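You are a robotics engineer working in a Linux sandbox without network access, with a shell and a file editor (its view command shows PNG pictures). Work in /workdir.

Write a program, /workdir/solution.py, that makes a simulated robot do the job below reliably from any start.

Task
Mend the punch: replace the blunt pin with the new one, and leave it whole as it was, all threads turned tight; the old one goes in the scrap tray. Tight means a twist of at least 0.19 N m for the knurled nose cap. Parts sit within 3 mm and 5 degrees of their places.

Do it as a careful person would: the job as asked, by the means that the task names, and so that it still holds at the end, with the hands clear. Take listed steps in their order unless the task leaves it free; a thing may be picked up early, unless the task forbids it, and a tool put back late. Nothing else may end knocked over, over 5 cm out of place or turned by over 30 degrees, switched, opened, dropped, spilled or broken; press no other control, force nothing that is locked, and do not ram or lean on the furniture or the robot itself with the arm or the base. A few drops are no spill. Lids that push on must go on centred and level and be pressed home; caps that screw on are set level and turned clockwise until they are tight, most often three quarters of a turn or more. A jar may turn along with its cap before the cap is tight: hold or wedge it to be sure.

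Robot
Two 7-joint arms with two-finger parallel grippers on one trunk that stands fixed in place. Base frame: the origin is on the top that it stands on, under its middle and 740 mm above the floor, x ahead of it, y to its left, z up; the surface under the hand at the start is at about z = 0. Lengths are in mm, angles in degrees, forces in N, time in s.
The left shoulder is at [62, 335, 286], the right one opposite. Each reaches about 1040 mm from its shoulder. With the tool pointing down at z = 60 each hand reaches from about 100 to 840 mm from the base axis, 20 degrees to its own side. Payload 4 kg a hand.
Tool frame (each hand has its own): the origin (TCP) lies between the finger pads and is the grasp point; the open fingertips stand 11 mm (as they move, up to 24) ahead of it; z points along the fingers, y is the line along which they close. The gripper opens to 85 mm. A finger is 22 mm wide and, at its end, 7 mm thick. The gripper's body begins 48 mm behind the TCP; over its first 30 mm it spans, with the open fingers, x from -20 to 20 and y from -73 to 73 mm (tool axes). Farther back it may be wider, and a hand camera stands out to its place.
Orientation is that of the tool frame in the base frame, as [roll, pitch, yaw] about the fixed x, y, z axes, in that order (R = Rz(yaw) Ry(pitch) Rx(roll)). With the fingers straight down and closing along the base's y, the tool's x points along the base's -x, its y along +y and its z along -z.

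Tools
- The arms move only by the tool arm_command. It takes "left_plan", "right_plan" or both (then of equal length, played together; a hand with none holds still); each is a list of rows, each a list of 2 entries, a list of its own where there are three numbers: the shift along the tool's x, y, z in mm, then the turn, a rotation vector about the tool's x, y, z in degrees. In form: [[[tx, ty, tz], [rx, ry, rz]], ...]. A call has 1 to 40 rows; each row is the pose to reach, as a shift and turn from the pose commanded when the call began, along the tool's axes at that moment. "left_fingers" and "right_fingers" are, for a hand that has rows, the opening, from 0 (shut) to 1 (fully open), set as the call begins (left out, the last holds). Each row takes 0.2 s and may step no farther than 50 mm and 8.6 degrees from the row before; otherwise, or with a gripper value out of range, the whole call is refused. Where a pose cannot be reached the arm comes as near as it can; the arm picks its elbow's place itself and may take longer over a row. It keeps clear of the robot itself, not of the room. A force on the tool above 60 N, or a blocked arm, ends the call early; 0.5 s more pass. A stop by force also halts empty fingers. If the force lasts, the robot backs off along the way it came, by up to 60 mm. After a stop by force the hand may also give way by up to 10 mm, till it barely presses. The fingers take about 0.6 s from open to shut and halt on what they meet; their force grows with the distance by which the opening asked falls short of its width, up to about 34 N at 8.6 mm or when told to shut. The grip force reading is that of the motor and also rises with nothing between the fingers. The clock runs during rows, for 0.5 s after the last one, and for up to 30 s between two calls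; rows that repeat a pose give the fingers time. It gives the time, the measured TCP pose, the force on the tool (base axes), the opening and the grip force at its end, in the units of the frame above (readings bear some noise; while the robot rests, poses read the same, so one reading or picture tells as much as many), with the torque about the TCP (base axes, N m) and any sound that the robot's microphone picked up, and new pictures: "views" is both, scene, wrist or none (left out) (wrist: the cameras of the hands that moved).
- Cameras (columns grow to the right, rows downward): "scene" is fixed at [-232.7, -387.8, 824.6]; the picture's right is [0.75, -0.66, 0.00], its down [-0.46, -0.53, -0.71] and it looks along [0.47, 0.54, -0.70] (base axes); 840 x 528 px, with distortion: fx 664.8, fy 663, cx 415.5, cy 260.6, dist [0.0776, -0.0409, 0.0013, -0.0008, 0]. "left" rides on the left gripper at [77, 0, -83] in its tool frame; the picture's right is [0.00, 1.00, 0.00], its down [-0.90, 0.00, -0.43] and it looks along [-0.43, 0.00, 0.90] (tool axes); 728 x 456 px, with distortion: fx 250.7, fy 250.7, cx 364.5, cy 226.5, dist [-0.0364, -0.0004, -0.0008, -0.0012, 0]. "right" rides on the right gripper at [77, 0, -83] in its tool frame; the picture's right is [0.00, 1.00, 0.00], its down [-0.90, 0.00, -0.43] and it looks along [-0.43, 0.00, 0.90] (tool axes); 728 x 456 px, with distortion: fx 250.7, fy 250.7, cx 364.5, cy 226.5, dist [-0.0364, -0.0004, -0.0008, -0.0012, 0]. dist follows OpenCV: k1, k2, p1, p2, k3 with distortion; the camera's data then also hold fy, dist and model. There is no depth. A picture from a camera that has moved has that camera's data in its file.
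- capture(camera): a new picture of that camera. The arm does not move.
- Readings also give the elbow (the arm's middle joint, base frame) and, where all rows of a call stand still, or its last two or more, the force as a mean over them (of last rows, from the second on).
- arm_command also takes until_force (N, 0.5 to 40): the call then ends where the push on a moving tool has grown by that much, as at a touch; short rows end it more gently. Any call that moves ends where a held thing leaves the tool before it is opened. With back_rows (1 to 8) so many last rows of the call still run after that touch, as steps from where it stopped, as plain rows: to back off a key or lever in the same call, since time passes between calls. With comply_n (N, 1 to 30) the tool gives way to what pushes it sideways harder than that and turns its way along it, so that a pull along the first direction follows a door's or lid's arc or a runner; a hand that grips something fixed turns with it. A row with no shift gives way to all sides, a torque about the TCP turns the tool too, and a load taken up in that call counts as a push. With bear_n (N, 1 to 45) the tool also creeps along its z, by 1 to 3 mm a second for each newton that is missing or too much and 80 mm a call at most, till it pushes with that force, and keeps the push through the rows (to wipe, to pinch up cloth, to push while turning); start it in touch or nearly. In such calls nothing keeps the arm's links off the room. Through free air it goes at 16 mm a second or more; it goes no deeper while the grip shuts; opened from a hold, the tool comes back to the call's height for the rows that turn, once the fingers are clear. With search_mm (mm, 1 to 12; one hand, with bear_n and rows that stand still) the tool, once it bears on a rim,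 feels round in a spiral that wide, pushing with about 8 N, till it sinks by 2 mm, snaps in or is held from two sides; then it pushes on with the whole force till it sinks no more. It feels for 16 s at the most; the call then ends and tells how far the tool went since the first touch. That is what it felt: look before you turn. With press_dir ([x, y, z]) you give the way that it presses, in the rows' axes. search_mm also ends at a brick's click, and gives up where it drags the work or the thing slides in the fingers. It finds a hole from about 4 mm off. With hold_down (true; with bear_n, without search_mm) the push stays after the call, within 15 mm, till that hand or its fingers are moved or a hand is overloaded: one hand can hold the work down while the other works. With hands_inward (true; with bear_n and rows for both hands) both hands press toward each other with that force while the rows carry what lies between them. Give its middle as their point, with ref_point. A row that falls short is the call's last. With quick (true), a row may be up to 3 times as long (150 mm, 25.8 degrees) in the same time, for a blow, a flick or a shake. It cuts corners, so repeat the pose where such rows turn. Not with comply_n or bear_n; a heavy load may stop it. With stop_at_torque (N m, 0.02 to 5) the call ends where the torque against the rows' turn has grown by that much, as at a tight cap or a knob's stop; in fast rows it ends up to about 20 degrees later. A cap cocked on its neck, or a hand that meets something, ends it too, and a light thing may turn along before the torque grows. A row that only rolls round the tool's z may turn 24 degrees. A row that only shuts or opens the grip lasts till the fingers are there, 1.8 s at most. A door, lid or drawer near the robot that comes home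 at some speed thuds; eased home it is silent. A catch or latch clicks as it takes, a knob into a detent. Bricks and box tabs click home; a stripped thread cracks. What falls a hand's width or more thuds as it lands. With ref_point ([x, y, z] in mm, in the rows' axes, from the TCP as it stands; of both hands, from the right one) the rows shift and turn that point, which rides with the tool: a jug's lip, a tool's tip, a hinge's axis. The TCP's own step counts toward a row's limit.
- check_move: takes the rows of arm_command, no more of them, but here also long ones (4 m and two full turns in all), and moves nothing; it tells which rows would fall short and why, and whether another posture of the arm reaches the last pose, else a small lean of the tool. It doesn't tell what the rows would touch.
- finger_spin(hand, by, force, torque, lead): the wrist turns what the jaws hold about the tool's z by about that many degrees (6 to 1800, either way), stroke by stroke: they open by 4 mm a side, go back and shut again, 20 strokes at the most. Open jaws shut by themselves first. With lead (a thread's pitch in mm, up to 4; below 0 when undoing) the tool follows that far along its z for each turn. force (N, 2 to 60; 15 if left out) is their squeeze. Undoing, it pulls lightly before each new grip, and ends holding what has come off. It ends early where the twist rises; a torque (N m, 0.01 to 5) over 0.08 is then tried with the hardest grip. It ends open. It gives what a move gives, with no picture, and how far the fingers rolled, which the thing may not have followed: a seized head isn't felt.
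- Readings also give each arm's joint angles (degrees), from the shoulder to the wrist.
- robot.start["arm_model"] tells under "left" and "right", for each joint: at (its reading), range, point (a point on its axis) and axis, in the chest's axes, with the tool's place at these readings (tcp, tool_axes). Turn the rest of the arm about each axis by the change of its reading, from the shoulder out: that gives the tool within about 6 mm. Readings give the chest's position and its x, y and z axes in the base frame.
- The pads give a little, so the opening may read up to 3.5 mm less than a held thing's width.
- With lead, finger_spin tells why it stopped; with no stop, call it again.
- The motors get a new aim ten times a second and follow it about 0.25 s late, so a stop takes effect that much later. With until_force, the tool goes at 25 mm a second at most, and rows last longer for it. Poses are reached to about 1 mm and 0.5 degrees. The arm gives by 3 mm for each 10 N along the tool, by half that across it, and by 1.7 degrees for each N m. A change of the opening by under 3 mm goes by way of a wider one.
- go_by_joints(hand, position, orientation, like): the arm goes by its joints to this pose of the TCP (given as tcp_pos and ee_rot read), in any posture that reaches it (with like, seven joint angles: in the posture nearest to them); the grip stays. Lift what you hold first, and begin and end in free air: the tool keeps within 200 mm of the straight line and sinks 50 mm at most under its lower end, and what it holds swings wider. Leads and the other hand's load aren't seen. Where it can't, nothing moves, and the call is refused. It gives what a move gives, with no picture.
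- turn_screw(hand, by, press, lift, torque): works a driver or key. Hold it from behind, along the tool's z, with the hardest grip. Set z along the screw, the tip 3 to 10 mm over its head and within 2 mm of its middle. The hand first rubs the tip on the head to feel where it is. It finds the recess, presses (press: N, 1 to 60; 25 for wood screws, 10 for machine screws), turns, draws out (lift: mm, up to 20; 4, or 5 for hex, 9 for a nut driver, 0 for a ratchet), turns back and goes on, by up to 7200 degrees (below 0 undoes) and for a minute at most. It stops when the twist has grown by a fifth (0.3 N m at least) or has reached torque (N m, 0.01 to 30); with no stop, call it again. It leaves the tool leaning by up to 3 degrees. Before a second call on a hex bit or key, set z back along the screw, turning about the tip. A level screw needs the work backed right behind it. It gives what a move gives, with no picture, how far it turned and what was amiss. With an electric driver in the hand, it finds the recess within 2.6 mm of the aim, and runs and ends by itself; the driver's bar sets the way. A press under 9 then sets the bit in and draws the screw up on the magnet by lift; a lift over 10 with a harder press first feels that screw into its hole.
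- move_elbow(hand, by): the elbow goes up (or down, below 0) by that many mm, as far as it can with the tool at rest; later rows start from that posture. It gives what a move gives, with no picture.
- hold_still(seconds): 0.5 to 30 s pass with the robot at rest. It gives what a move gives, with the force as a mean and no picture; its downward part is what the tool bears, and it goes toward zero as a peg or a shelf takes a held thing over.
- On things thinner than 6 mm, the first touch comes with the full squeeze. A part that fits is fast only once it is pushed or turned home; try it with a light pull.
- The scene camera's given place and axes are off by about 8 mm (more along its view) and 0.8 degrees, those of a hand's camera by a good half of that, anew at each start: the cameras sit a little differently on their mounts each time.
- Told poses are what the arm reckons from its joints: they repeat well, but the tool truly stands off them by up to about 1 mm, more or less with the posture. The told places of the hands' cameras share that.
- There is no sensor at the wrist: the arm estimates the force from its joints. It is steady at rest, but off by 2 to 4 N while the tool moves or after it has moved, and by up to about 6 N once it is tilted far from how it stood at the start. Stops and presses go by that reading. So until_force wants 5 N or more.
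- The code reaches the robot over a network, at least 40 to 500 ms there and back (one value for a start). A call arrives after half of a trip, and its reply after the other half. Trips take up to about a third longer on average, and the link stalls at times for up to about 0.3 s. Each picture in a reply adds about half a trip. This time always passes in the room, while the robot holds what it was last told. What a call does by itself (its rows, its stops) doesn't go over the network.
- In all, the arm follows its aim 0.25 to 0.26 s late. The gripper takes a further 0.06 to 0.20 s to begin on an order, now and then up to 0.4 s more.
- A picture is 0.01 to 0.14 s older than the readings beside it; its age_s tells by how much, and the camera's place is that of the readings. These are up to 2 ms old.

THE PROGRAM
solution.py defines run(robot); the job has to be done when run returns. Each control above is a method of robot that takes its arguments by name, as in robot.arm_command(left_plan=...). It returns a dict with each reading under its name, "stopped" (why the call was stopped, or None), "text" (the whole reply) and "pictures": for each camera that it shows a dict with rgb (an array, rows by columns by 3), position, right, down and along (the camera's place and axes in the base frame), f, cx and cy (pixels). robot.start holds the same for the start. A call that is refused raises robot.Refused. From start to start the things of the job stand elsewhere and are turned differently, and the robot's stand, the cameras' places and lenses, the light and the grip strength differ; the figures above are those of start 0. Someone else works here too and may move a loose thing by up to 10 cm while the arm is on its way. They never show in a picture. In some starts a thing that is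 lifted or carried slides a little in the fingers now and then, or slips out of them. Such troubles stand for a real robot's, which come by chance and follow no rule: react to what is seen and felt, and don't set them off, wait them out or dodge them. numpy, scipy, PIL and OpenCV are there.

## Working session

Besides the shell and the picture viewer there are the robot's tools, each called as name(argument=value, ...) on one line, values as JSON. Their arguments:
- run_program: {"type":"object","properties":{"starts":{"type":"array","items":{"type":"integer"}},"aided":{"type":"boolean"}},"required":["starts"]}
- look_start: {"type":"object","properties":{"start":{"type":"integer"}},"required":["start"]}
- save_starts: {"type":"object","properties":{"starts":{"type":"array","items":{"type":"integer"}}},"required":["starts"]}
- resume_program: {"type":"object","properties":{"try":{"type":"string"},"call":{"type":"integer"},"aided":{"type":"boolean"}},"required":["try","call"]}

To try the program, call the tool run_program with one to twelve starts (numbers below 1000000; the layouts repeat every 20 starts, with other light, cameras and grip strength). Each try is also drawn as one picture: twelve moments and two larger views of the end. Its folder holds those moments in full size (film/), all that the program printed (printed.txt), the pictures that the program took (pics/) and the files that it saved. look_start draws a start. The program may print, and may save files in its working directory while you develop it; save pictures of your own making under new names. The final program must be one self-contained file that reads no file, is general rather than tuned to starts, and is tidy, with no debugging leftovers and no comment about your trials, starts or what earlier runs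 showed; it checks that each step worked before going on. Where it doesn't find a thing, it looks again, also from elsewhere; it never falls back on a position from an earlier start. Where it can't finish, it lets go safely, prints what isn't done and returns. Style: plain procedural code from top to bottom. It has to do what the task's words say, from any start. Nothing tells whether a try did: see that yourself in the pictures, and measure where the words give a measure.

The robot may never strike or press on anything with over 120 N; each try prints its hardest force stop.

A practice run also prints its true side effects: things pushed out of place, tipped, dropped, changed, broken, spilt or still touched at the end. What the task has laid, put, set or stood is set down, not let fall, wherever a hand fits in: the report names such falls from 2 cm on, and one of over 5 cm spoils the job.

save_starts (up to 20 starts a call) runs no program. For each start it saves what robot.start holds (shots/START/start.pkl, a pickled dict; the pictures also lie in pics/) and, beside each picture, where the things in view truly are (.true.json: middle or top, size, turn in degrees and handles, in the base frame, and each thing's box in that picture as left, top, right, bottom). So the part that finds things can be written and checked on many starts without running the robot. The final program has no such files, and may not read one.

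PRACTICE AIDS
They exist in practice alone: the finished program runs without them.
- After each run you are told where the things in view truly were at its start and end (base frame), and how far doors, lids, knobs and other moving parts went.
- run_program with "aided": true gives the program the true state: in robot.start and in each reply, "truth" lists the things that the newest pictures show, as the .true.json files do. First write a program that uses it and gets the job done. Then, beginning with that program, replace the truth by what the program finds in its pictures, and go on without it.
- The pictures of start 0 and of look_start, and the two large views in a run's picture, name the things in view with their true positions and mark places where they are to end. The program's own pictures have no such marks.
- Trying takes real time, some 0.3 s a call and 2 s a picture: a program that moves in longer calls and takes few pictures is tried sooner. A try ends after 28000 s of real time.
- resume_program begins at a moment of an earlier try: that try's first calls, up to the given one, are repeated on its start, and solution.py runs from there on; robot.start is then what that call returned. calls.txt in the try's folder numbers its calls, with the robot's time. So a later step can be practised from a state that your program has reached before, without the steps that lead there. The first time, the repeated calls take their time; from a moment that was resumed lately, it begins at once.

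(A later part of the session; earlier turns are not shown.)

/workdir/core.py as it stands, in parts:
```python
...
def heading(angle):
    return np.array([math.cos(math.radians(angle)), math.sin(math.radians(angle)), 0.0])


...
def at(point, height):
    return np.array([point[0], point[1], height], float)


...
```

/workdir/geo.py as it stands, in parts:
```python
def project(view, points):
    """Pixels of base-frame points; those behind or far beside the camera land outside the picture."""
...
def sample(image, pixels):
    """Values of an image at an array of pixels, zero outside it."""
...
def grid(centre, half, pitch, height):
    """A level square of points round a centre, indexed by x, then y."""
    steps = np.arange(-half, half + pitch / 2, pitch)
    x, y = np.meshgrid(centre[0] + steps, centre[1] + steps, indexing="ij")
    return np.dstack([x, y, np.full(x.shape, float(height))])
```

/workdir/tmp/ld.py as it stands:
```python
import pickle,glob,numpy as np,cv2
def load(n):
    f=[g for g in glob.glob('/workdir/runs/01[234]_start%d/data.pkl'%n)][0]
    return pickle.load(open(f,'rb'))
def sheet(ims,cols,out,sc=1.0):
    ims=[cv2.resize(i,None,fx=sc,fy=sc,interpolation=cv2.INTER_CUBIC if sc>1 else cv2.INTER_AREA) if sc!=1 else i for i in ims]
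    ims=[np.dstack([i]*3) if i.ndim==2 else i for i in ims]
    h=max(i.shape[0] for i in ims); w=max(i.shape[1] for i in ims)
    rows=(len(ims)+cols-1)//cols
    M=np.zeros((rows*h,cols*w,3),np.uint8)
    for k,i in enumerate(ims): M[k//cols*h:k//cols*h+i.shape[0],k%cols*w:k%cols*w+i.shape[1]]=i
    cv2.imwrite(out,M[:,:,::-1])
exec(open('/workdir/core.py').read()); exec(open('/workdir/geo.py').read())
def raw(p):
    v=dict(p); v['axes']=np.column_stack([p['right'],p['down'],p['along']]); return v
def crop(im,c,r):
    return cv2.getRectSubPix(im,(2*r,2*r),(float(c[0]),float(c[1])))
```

View /workdir/tmp/m0.png

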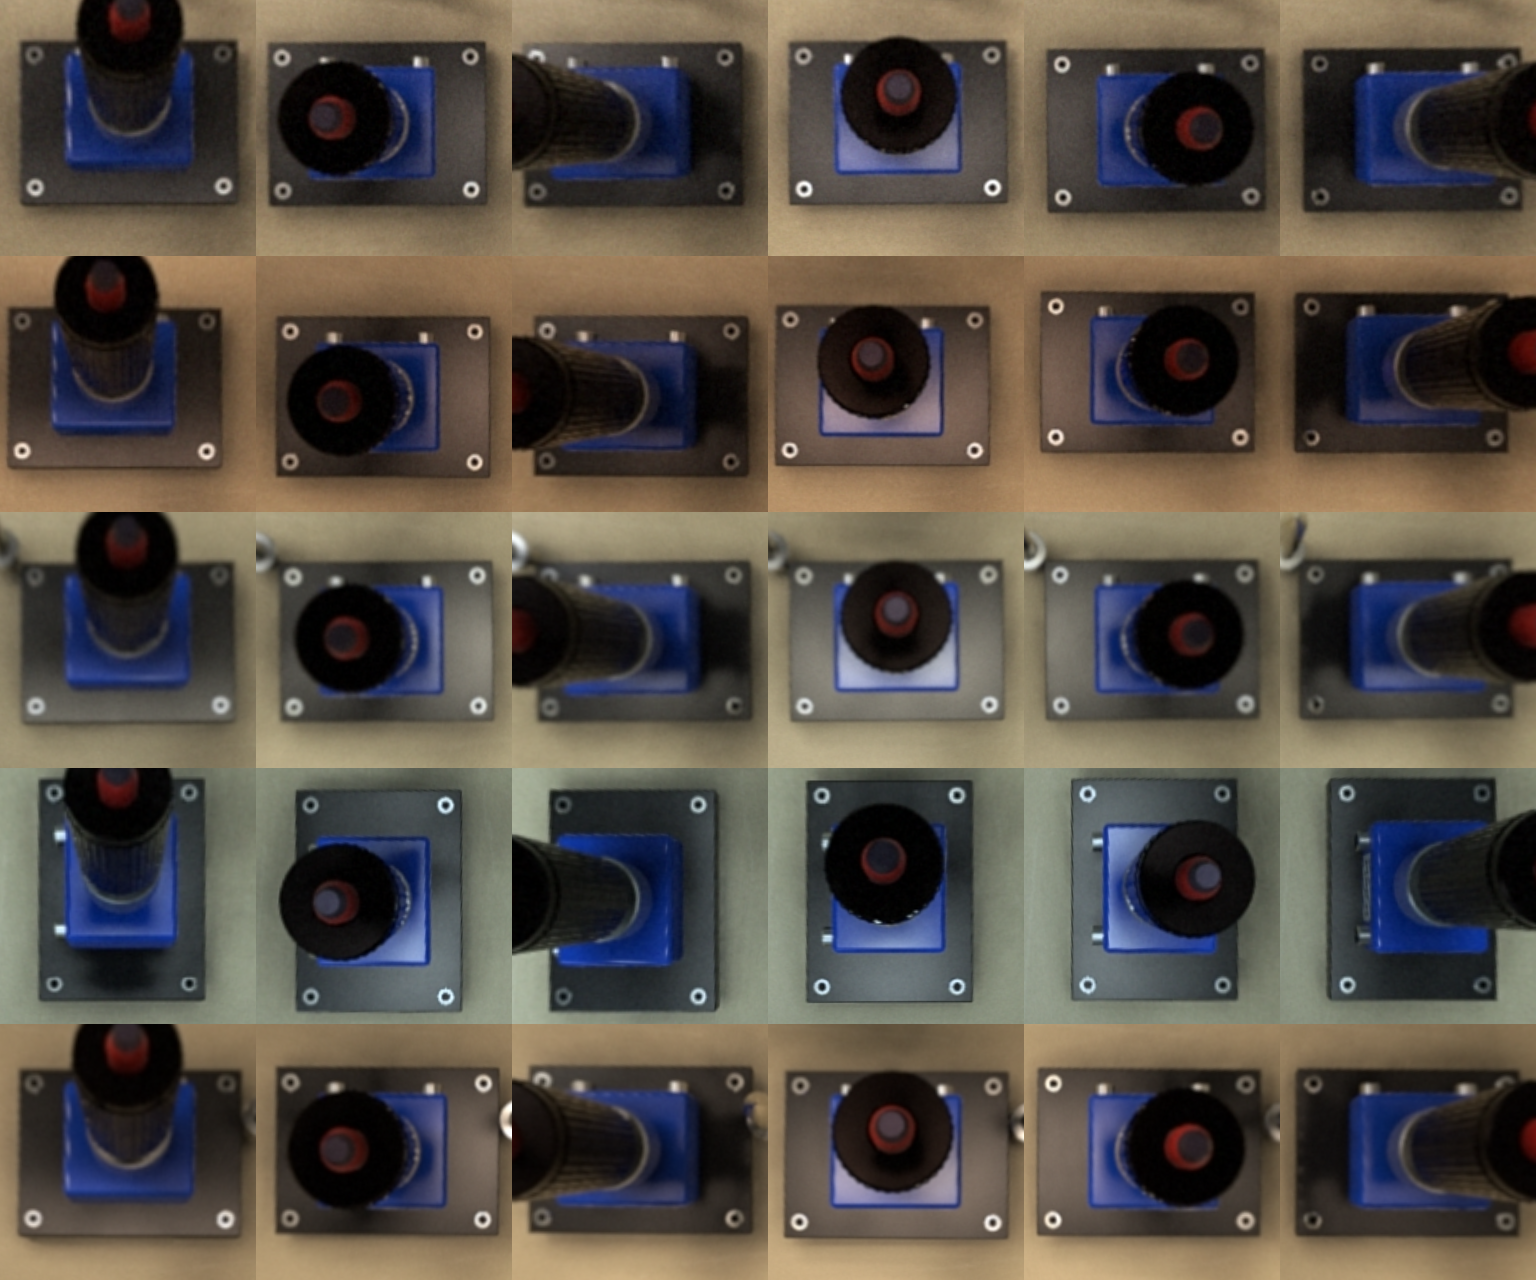

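```bash
cd /workdir && cat > tmp/cal.py <<'EOF'
from ld import *
def ring_map(v,c,z):
    g=grid(c,85,0.5,z)
    im=sample(cv2.cvtColor(v['rgb'],cv2.COLOR_RGB2GRAY).astype(np.float32),project(v,g))
    r=np.hypot(*np.mgrid[-13:14,-13:14])*0.5
    t=np.exp(-((r-3.3)/1.5)**2).astype(np.float32)
    m=cv2.matchTemplate(np.pad(im,13,mode='edge'),t,cv2.TM_CCOEFF_NORMED)
    return g,m
def screws(c,yaw,a=52,b=37,z=10):
    return np.array([at(c,z)+i*a*heading(yaw)+j*b*heading(yaw+90) for i in(-1,1) for j in(-1,1)])
def find(v,c,yaw):
    g,m=ring_map(v,c,10)
    wide=cv2.dilate(m,np.ones((9,9)))
    s=screws(c,yaw); idx=np.round((s[:,:2]-g[0,0,:2])/0.5).astype(int)
    R=36
    tot=sum(np.clip(wide[i-R:i+R+1,j-R:j+R+1],0,1)**2 for i,j in idx)
    tot=cv2.GaussianBlur(tot,(0,0),1.5)
    k=np.array(np.unravel_index(tot.argmax(),tot.shape))-R
    out=[]
    for n,(i,j) in enumerate(idx+k):
        w=m[i-7:i+8,j-7:j+8]; a,b=np.unravel_index(w.argmax(),w.shape); i+=a-7;j+=b-7
        if m[i,j]>0.6:
            di=0.5*(m[i-1,j]-m[i+1,j])/(m[i-1,j]-2*m[i,j]+m[i+1,j]); dj=0.5*(m[i,j-1]-m[i,j+1])/(m[i,j-1]-2*m[i,j]+m[i,j+1])
            out.append((n,project(v,g[i,j]+0.5*np.array([di,dj,0])),m[i,j]))
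    return out
def corrected(v,x):
    w=dict(v); w['position']=v['position']+v['axes']@x[:3]; w['axes']=v['axes']@Rotation.from_rotvec(x[3:6],degrees=True).as_matrix(); return w
if __name__=='__main__':
  data={}
  for n in range(20):
    d=load(n); t=d['known']['knurled nose cap']; c=np.array(t['centre'],float); yaw=t['yaw']
    V=[raw(p) for p in d['pics'][8:14]]
    obs=[find(v,c,yaw) for v in V]
    def res(x):
        s=screws(x[6:8],x[8],*x[9:12]) if len(x)>9 else screws(x[6:8],x[8])
        r=[(project(corrected(v,x),s[k])-px) for v,o in zip(V,obs) for k,px,_ in o]
        return np.concatenate(r+[x[:3]/4*0.3,x[3:6]/0.5*0.3])
    x0=np.r_[np.zeros(6),c[:2],yaw,52,37,10]
    f=optimize.least_squares(res,x0,loss='soft_l1',f_scale=0.5)
    print(n,[len(o) for o in obs],np.round(f.x[:6],2),'dc',np.round(f.x[6:8]-c[:2],2),np.round(f.x[8]-yaw,2),np.round(f.x[9:],2),'rms %.2f'%np.sqrt(np.mean(f.fun[:-6]**2)), 'min ncc %.2f'%min(q for o in obs for _,_,q in o))
EOF
python tmp/cal.py
```

```text
0 [4, 4, 3, 4, 4, 4] [ 2.01 -2.52 -0.76  0.06 -0.18  0.37] dc [-0.03 -0.71] -0.03 [51.11 36.07 12.76] rms 0.10 min ncc 0.77
1 [4, 4, 4, 4, 4, 3] [-3.45  1.86  0.94  0.11 -0.41 -0.33] dc [0.02 0.74] 0.22 [51.17 36.15 19.74] rms 0.15 min ncc 0.73
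2 [4, 4, 4, 4, 4, 3] [-6.3  -1.29 -0.83 -0.45 -0.04 -0.19] dc [ 0.29 -0.69] 0.01 [51.01 36.02  9.27] rms 0.11 min ncc 0.79
3 [4, 4, 2, 4, 4, 4] [-0.78  2.08  0.81 -0.51  0.17  0.32] dc [-0.01  0.8 ] 0.05 [51.09 36.08 15.88] rms 0.11 min ncc 0.70
4 [4, 4, 4, 4, 4, 4] [ 0.21 -4.69 -1.32 -0.25 -0.35  0.32] dc [0.12 0.51] -0.11 [51.21 36.16  9.39] rms 0.27 min ncc 0.63
5 [4, 4, 4, 4, 4, 4] [-2.6   2.53 -1.02 -0.76 -0.35  0.04] dc [0.93 1.07] -0.03 [51.2  36.17 17.79] rms 0.19 min ncc 0.63
6 [4, 4, 4, 4, 4, 4] [-0.03 -0.61 -0.55 -0.2  -0.17  0.2 ] dc [0.24 0.83] 0.18 [50.96 35.95  9.15] rms 0.21 min ncc 0.61
7 [4, 4, 3, 4, 4, 4] [ 1.48 -2.07 -1.17 -0.13  0.24 -0.21] dc [ 1.25 -1.13] -0.16 [51.12 36.08 13.74] rms 0.14 min ncc 0.77
8 [4, 4, 4, 4, 4, 4] [-0.89 -3.82 -0.65 -0.23  0.42  0.49] dc [-0.47  0.2 ] 0.12 [51.09 36.13 13.7 ] rms 0.18 min ncc 0.68
9 [4, 4, 4, 4, 4, 4] [-1.36  5.59  1.56 -0.35 -0.22  0.52] dc [-0.89  0.71] -0.02 [51.14 36.15 14.52] rms 0.15 min ncc 0.66
10 [4, 4, 3, 4, 4, 4] [ 5.73 -1.4  -0.95 -0.25  0.43  0.46] dc [-1.24  0.4 ] -0.16 [51.21 36.17  7.38] rms 0.16 min ncc 0.72
11 [4, 4, 4, 4, 4, 4] [-3.57 -1.15 -0.71  0.09  0.1   0.05] dc [-0.08 -0.27] 0.05 [51.18 36.08 17.01] rms 0.10 min ncc 0.89
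12 [4, 4, 3, 2, 4, 1] [-0.84  8.21  2.1  -0.38 -0.31  0.25] dc [-0.67 -0.86] -0.18 [50.98 35.98 30.54] rms 0.11 min ncc 0.64
13 [4, 4, 3, 4, 4, 3] [-2.26  2.9   1.46 -0.04 -0.5  -0.1 ] dc [0.05 0.44] 0.11 [51.14 36.11  8.07] rms 0.10 min ncc 0.82
14 [4, 4, 2, 4, 4, 4] [ 2.44 -4.76 -2.1  -0.11  0.03 -0.08] dc [-0.13  1.31] 0.21 [51.18 36.1  -1.09] rms 0.13 min ncc 0.73
15 [4, 4, 4, 4, 4, 4] [ 0.19 -2.64 -1.85 -0.16 -0.11  0.13] dc [-0.25  0.34] 0.06 [51.27 36.22  9.18] rms 0.19 min ncc 0.71
16 [4, 4, 3, 4, 4, 4] [ 1.06 -1.9  -0.59 -0.16 -0.1   0.22] dc [ 0.55 -0.48] 0.1 [51.11 36.11 12.43] rms 0.12 min ncc 0.70
17 [4, 4, 4, 4, 4, 4] [-1.46  0.69  0.4  -0.34  0.54 -0.29] dc [-0.24  0.17] 0.2 [51.23 36.21 18.65] rms 0.15 min ncc 0.60
18 [4, 4, 3, 4, 4, 4] [ 1.18 -1.58 -0.86 -0.25  0.4   0.24] dc [ 0.47 -0.76] 0.14 [51.06 36.05  7.54] rms 0.14 min ncc 0.76
19 [4, 4, 4, 4, 4, 4] [-0.54  1.47  0.46 -0.19 -0.22 -0.32] dc [-0.11  1.74] 0.04 [51.39 36.32 15.19] rms 0.31 min ncc 0.66
```

```bash
cd /workdir && cat > tmp/a.py <<'EOF'
from cal import *
for n in range(20):
    d=load(n); t=d['known']['knurled nose cap']; c=np.array(t['centre'],float); yaw=t['yaw']
    V=[raw(p) for p in d['pics'][8:14]]
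    obs=[find(v,c,yaw) for v in V]
    out=[]
    for free in (0,1):
        def cor(v,x):
            w=corrected(v,x); k=1+x[9]*0.01*free; w['f']=w['f']*k; w['fy']=w['fy']*k; return w
        def res(x):
            s=screws(x[6:8],x[8],51,36,12)
            r=[(project(cor(v,x),s[k])-px) for v,o in zip(V,obs) for k,px,_ in o]
            return np.concatenate(r+[x[:3]/4*0.1,x[3:6]/0.5*0.1,x[9:]*0.01])
        x0=np.r_[np.zeros(6),c[:2],yaw,0]
        f=optimize.least_squares(res,x0,loss='soft_l1',f_scale=0.5,x_scale='jac')
        out+= [np.round(V[0]['axes']@f.x[:3],1),np.round(f.x[3:6],2),np.round(f.x[6:8]-c[:2],1),'%.2f'%f.x[9],'rms %.2f'%np.sqrt(np.mean(f.fun[:-7]**2))]
    print(n,V[0]['f'],V[0]['dist'][:2],*out)
EOF
python tmp/a.py
```

```text
0 250.7 [-0.0364 -0.0004] [ 2.6 -2.1 -1.6] [ 0.05 -0.21  0.38] [-0.  -0.7] 0.00 rms 0.11 [ 3.3 -2.2 -0.3] [ 0.02 -0.21  0.38] [-0.  -0.7] 0.67 rms 0.10
1 250.7 [-0.0364 -0.0004] [-2.3  3.1 -8.5] [ 0.14 -0.5  -0.38] [0.  0.8] 0.00 rms 0.16 [-0.4  3.1 -5.3] [ 0.06 -0.49 -0.38] [-0.   0.8] 1.63 rms 0.15
2 250.7 [-0.0364 -0.0004] [1.9 6.5 2.8] [-0.54  0.   -0.18] [ 0.3 -0.7] 0.00 rms 0.11 [2.4 6.5 3.6] [-0.56  0.01 -0.18] [ 0.3 -0.7] 0.44 rms 0.11
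3 250.7 [-0.0364 -0.0004] [-2.   1.1 -4.2] [-0.57  0.23  0.36] [0.  0.8] 0.00 rms 0.11 [-1.3  1.1 -3. ] [-0.59  0.23  0.36] [-0.   0.8] 0.62 rms 0.11
4 250.7 [-0.0364 -0.0004] [ 5.  -0.4  0.8] [-0.34 -0.39  0.33] [0.1 0.5] 0.00 rms 0.29 [ 8.6 -0.5  6.6] [-0.49 -0.39  0.32] [0.1 0.5] 2.88 rms 0.25
5 250.7 [-0.0364 -0.0004] [-1.7  2.4 -4.7] [-0.83 -0.39  0.03] [0.9 1.1] 0.00 rms 0.22 [ 1.   2.5 -0.2] [-0.94 -0.36  0.04] [0.9 1.1] 2.30 rms 0.18
6 250.7 [-0.0364 -0.0004] [ 0.9 -0.1  3.2] [-0.23 -0.19  0.21] [0.2 0.8] 0.00 rms 0.20 [ 1.2 -0.1  3.6] [-0.23 -0.19  0.21] [0.2 0.8] 0.18 rms 0.20
7 250.7 [-0.0364 -0.0004] [ 2.5 -1.4 -2.1] [-0.18  0.26 -0.22] [ 1.2 -1.1] 0.00 rms 0.14 [ 2.8 -1.4 -1.5] [-0.19  0.26 -0.22] [ 1.2 -1.1] 0.30 rms 0.14
8 250.7 [-0.0364 -0.0004] [ 4.1  1.4 -3.4] [-0.34  0.53  0.54] [-0.5  0.2] 0.00 rms 0.18 [ 5.8  1.5 -0.6] [-0.41  0.53  0.54] [-0.5  0.2] 1.42 rms 0.17
9 250.7 [-0.0364 -0.0004] [-5.7  1.5 -2.2] [-0.38 -0.21  0.55] [-0.9  0.7] 0.00 rms 0.17 [-4.5  1.5 -0.3] [-0.43 -0.2   0.55] [-0.9  0.7] 0.99 rms 0.16
10 250.7 [-0.0364 -0.0004] [ 1.9 -5.4  3.9] [-0.35  0.49  0.49] [-1.2  0.4] 0.00 rms 0.18 [ 1.8 -5.4  3.8] [-0.35  0.49  0.49] [-1.2  0.4] -0.06 rms 0.18
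11 250.7 [-0.0364 -0.0004] [ 1.3  3.9 -5.5] [0.07 0.16 0.08] [-0.1 -0.3] 0.00 rms 0.11 [ 2.7  3.9 -3.3] [0.   0.17 0.08] [-0.1 -0.3] 1.14 rms 0.10
12 250.7 [-0.0364 -0.0004] [ -8.2   0.8 -16.9] [-0.4  -0.33  0.26] [-0.7 -0.9] 0.00 rms 0.13 [ -7.9   0.8 -16.3] [-0.41 -0.33  0.26] [-0.7 -0.9] 0.30 rms 0.13
13 250.7 [-0.0364 -0.0004] [-3.5  1.9  3.3] [-0.01 -0.58 -0.13] [0.1 0.4] 0.00 rms 0.11 [-3.2  1.9  4. ] [-0.01 -0.58 -0.13] [0.  0.4] 0.32 rms 0.11
14 250.7 [-0.0364 -0.0004] [ 5.4 -2.5 12.1] [-0.2   0.02 -0.1 ] [-0.2  1.3] 0.00 rms 0.15 [ 5.1 -2.5 11.5] [-0.19  0.03 -0.1 ] [-0.2  1.3] -0.32 rms 0.15
15 250.7 [-0.0364 -0.0004] [ 3.4 -0.2  2.1] [-0.27 -0.12  0.13] [-0.3  0.3] 0.00 rms 0.22 [ 4.6 -0.3  4.2] [-0.31 -0.13  0.13] [-0.3  0.3] 1.01 rms 0.21
16 250.7 [-0.0364 -0.0004] [ 2.1 -1.1 -1.3] [-0.22 -0.11  0.23] [ 0.6 -0.5] 0.00 rms 0.13 [ 2.6 -1.1 -0.4] [-0.23 -0.11  0.23] [ 0.5 -0.5] 0.45 rms 0.13
17 250.7 [-0.0364 -0.0004] [-0.6  1.7 -7.8] [-0.42  0.61 -0.3 ] [-0.3  0.2] 0.00 rms 0.18 [ 1.2  1.7 -4.8] [-0.49  0.61 -0.3 ] [-0.3  0.2] 1.57 rms 0.16
18 250.7 [-0.0364 -0.0004] [ 2.1 -0.8  4.2] [-0.32  0.47  0.28] [ 0.5 -0.8] 0.00 rms 0.14 [ 3.1 -0.8  5.9] [-0.35  0.47  0.28] [ 0.5 -0.8] 0.83 rms 0.14
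19 250.7 [-0.0364 -0.0004] [-1.8  0.3 -4.6] [-0.21 -0.26 -0.35] [-0.1  1.7] 0.00 rms 0.35 [-1.4  0.3 -4. ] [-0.23 -0.26 -0.35] [-0.1  1.7] 0.28 rms 0.35
```

```bash
cd /workdir && cat >> tmp/cal.py <<'EOF'
def calib(n,z=12):
    d=load(n); t=d['known']['knurled nose cap']; c=np.array(t['centre'],float); yaw=t['yaw']
    V=[raw(p) for p in d['pics'][8:14]]
    obs=[find(v,c,yaw) for v in V]
    def res(x):
        s=screws(x[6:8],x[8],51,36,z)
        r=[(project(corrected(v,x),s[k])-px) for v,o in zip(V,obs) for k,px,_ in o]
        return np.concatenate(r+[x[:3]/5*0.1,x[3:6]/0.5*0.1])
    f=optimize.least_squares(res,np.r_[np.zeros(6),c[:2],yaw],loss='soft_l1',f_scale=0.5,x_scale='jac')
    return d,f.x
EOF
cat > tmp/a.py <<'EOF'
from cal import *
ims=[]
for n in (0,11,12,14):
    d,x=calib(n)
    for p in d['pics'][8:14]:
        v=corrected(raw(p),x); im=sample(v['rgb'],project(v,grid(x[6:8],25.4,0.2,123)))
        im=(255*(im/255.)**0.6).astype(np.uint8)
        cv2.circle(im,(127,127),int(18/0.2),(0,255,0),1)
        g=grid(x[6:8],25.4,0.2,123)
        a=np.radians(np.arange(0,360,15)); P=np.c_[x[6]+4*np.cos(a),x[7]+4*np.sin(a),np.full(len(a),136.)]
        Q=v['position']+(P-v['position'])*((123-v['position'][2])/(136-v['position'][2]))
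        for q in (Q[:,:2]-g[0,0,:2])/0.2: cv2.circle(im,(int(round(q[1])),int(round(q[0]))),0,(0,255,255),-1)
        ims.append(im)
sheet(ims,6,'tmp/m0.png',1.0)
EOF
python tmp/a.py
```

```text
(no output)
```

View /workdir/tmp/m0.png

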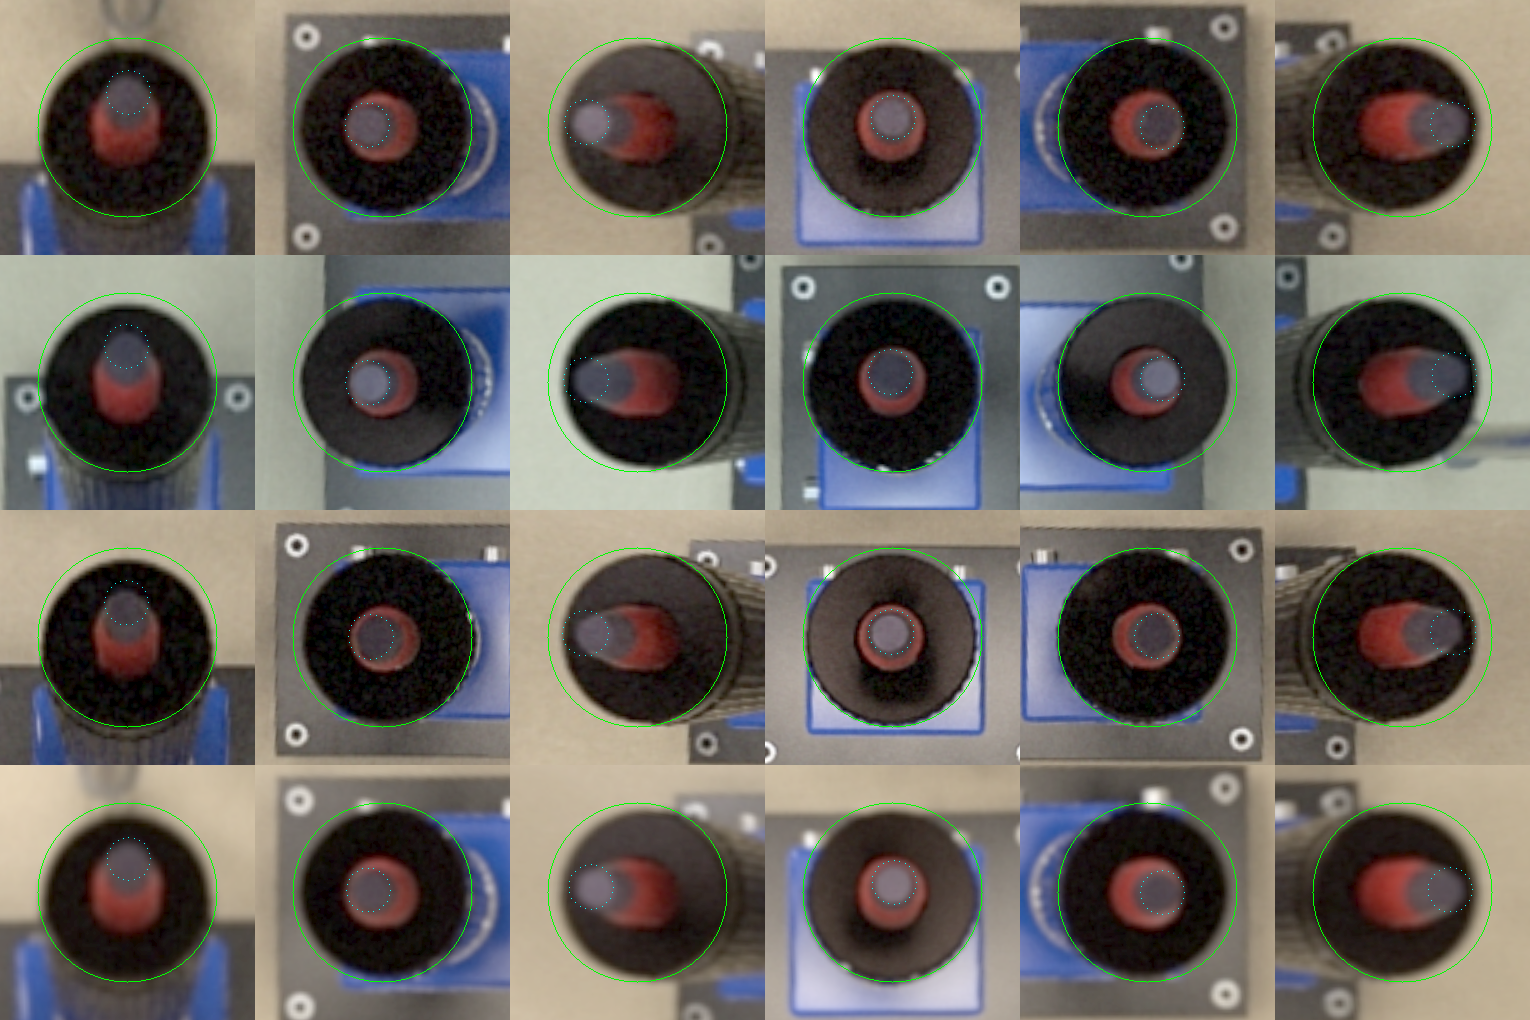

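```bash
cd /workdir && cat > tmp/a.py <<'EOF'
from ld import *
def chroma(rgb):
    l=np.log(cv2.GaussianBlur(rgb.astype(np.float32),(0,0),1.2)+8)
    return np.dstack([l[...,0]-l[...,1],l[...,1]-l[...,2],l.mean(2)])
for n in (0,2,5,9,11,14):
    d=load(n); c=np.array(d['known']['knurled nose cap']['centre'],float)
    out=[]
    for k in (0,1,2,3,4,5,6,7,8,9,12,14,15):
        v=raw(d['pics'][k]); ch=chroma(v['rgb']); px=project(v,grid(c,200,8,0)); s=sample(ch,px).reshape(-1,3); s=s[s[:,2]>4.3]
        out.append('%3d %3d %3d'%tuple(np.median(s,0)*100))
    print(n,' | '.join(out))
ims=[]
for n,k in ((2,6),(11,5),(9,8),(14,1)):
    d=load(n); v=raw(d['pics'][k]); ch=chroma(v['rgb']); c=np.array(d['known']['knurled nose cap']['centre'],float)
    s=sample(ch,project(v,grid(c,200,8,0))).reshape(-1,3); s=s[s[:,2]>4.3]; m=np.median(s,0)
    ims+=[v['rgb'],np.clip(128+(ch-m)*[700,700,0],0,255).astype(np.uint8)]
sheet(ims,2,'tmp/m0.png',0.9)
EOF
python tmp/a.py
```

```text
0   9  23 504 |   8  22 505 |   8  22 497 |   9  23 505 |  12  23 498 |  12  24 495 |  12  24 491 |  12  23 485 |  12  24 492 |  12  24 498 |  12  25 492 |  13  25 485 |  12  23 512
2  14  26 490 |  14  25 493 |  14  25 495 |  14  25 496 |  21  30 487 |  21  30 502 |  21  30 486 |  20  29 504 |  21  30 489 |  21  30 488 |  21  31 490 |  21  31 491 |  21  30 505
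5  11  22 516 |  11  22 519 |  11  22 521 |  11  22 523 |  10  20 513 |  11  21 516 |  10  21 512 |  10  20 519 |  10  21 510 |  10  21 514 |  11  21 510 |  11  21 504 |  10  20 470
9  16  23 498 |  15  22 500 |  15  22 489 |  16  23 488 |  11  22 501 |  12  24 488 |  12  24 493 |  12  23 501 |  12  24 482 |  12  24 491 |  12  25 499 |  12  25 490 |  11  19 452
11  10  21 503 |  10  22 486 |  10  21 492 |  10  22 496 |  -4  12 510 |  -4  12 501 |  -5  12 510 |  -4  12 506 |  -4  13 502 |  -4  13 500 |  -4  13 495 |  -4  13 506 |  -4  12 473
14  10  23 514 |  10  22 517 |  10  23 513 |  10  23 514 |  12  21 520 |  12  22 513 |  12  22 514 |  12  21 523 |  12  22 509 |  12  22 516 |  12  23 515 |  12  23 509 |   5   4 445
```

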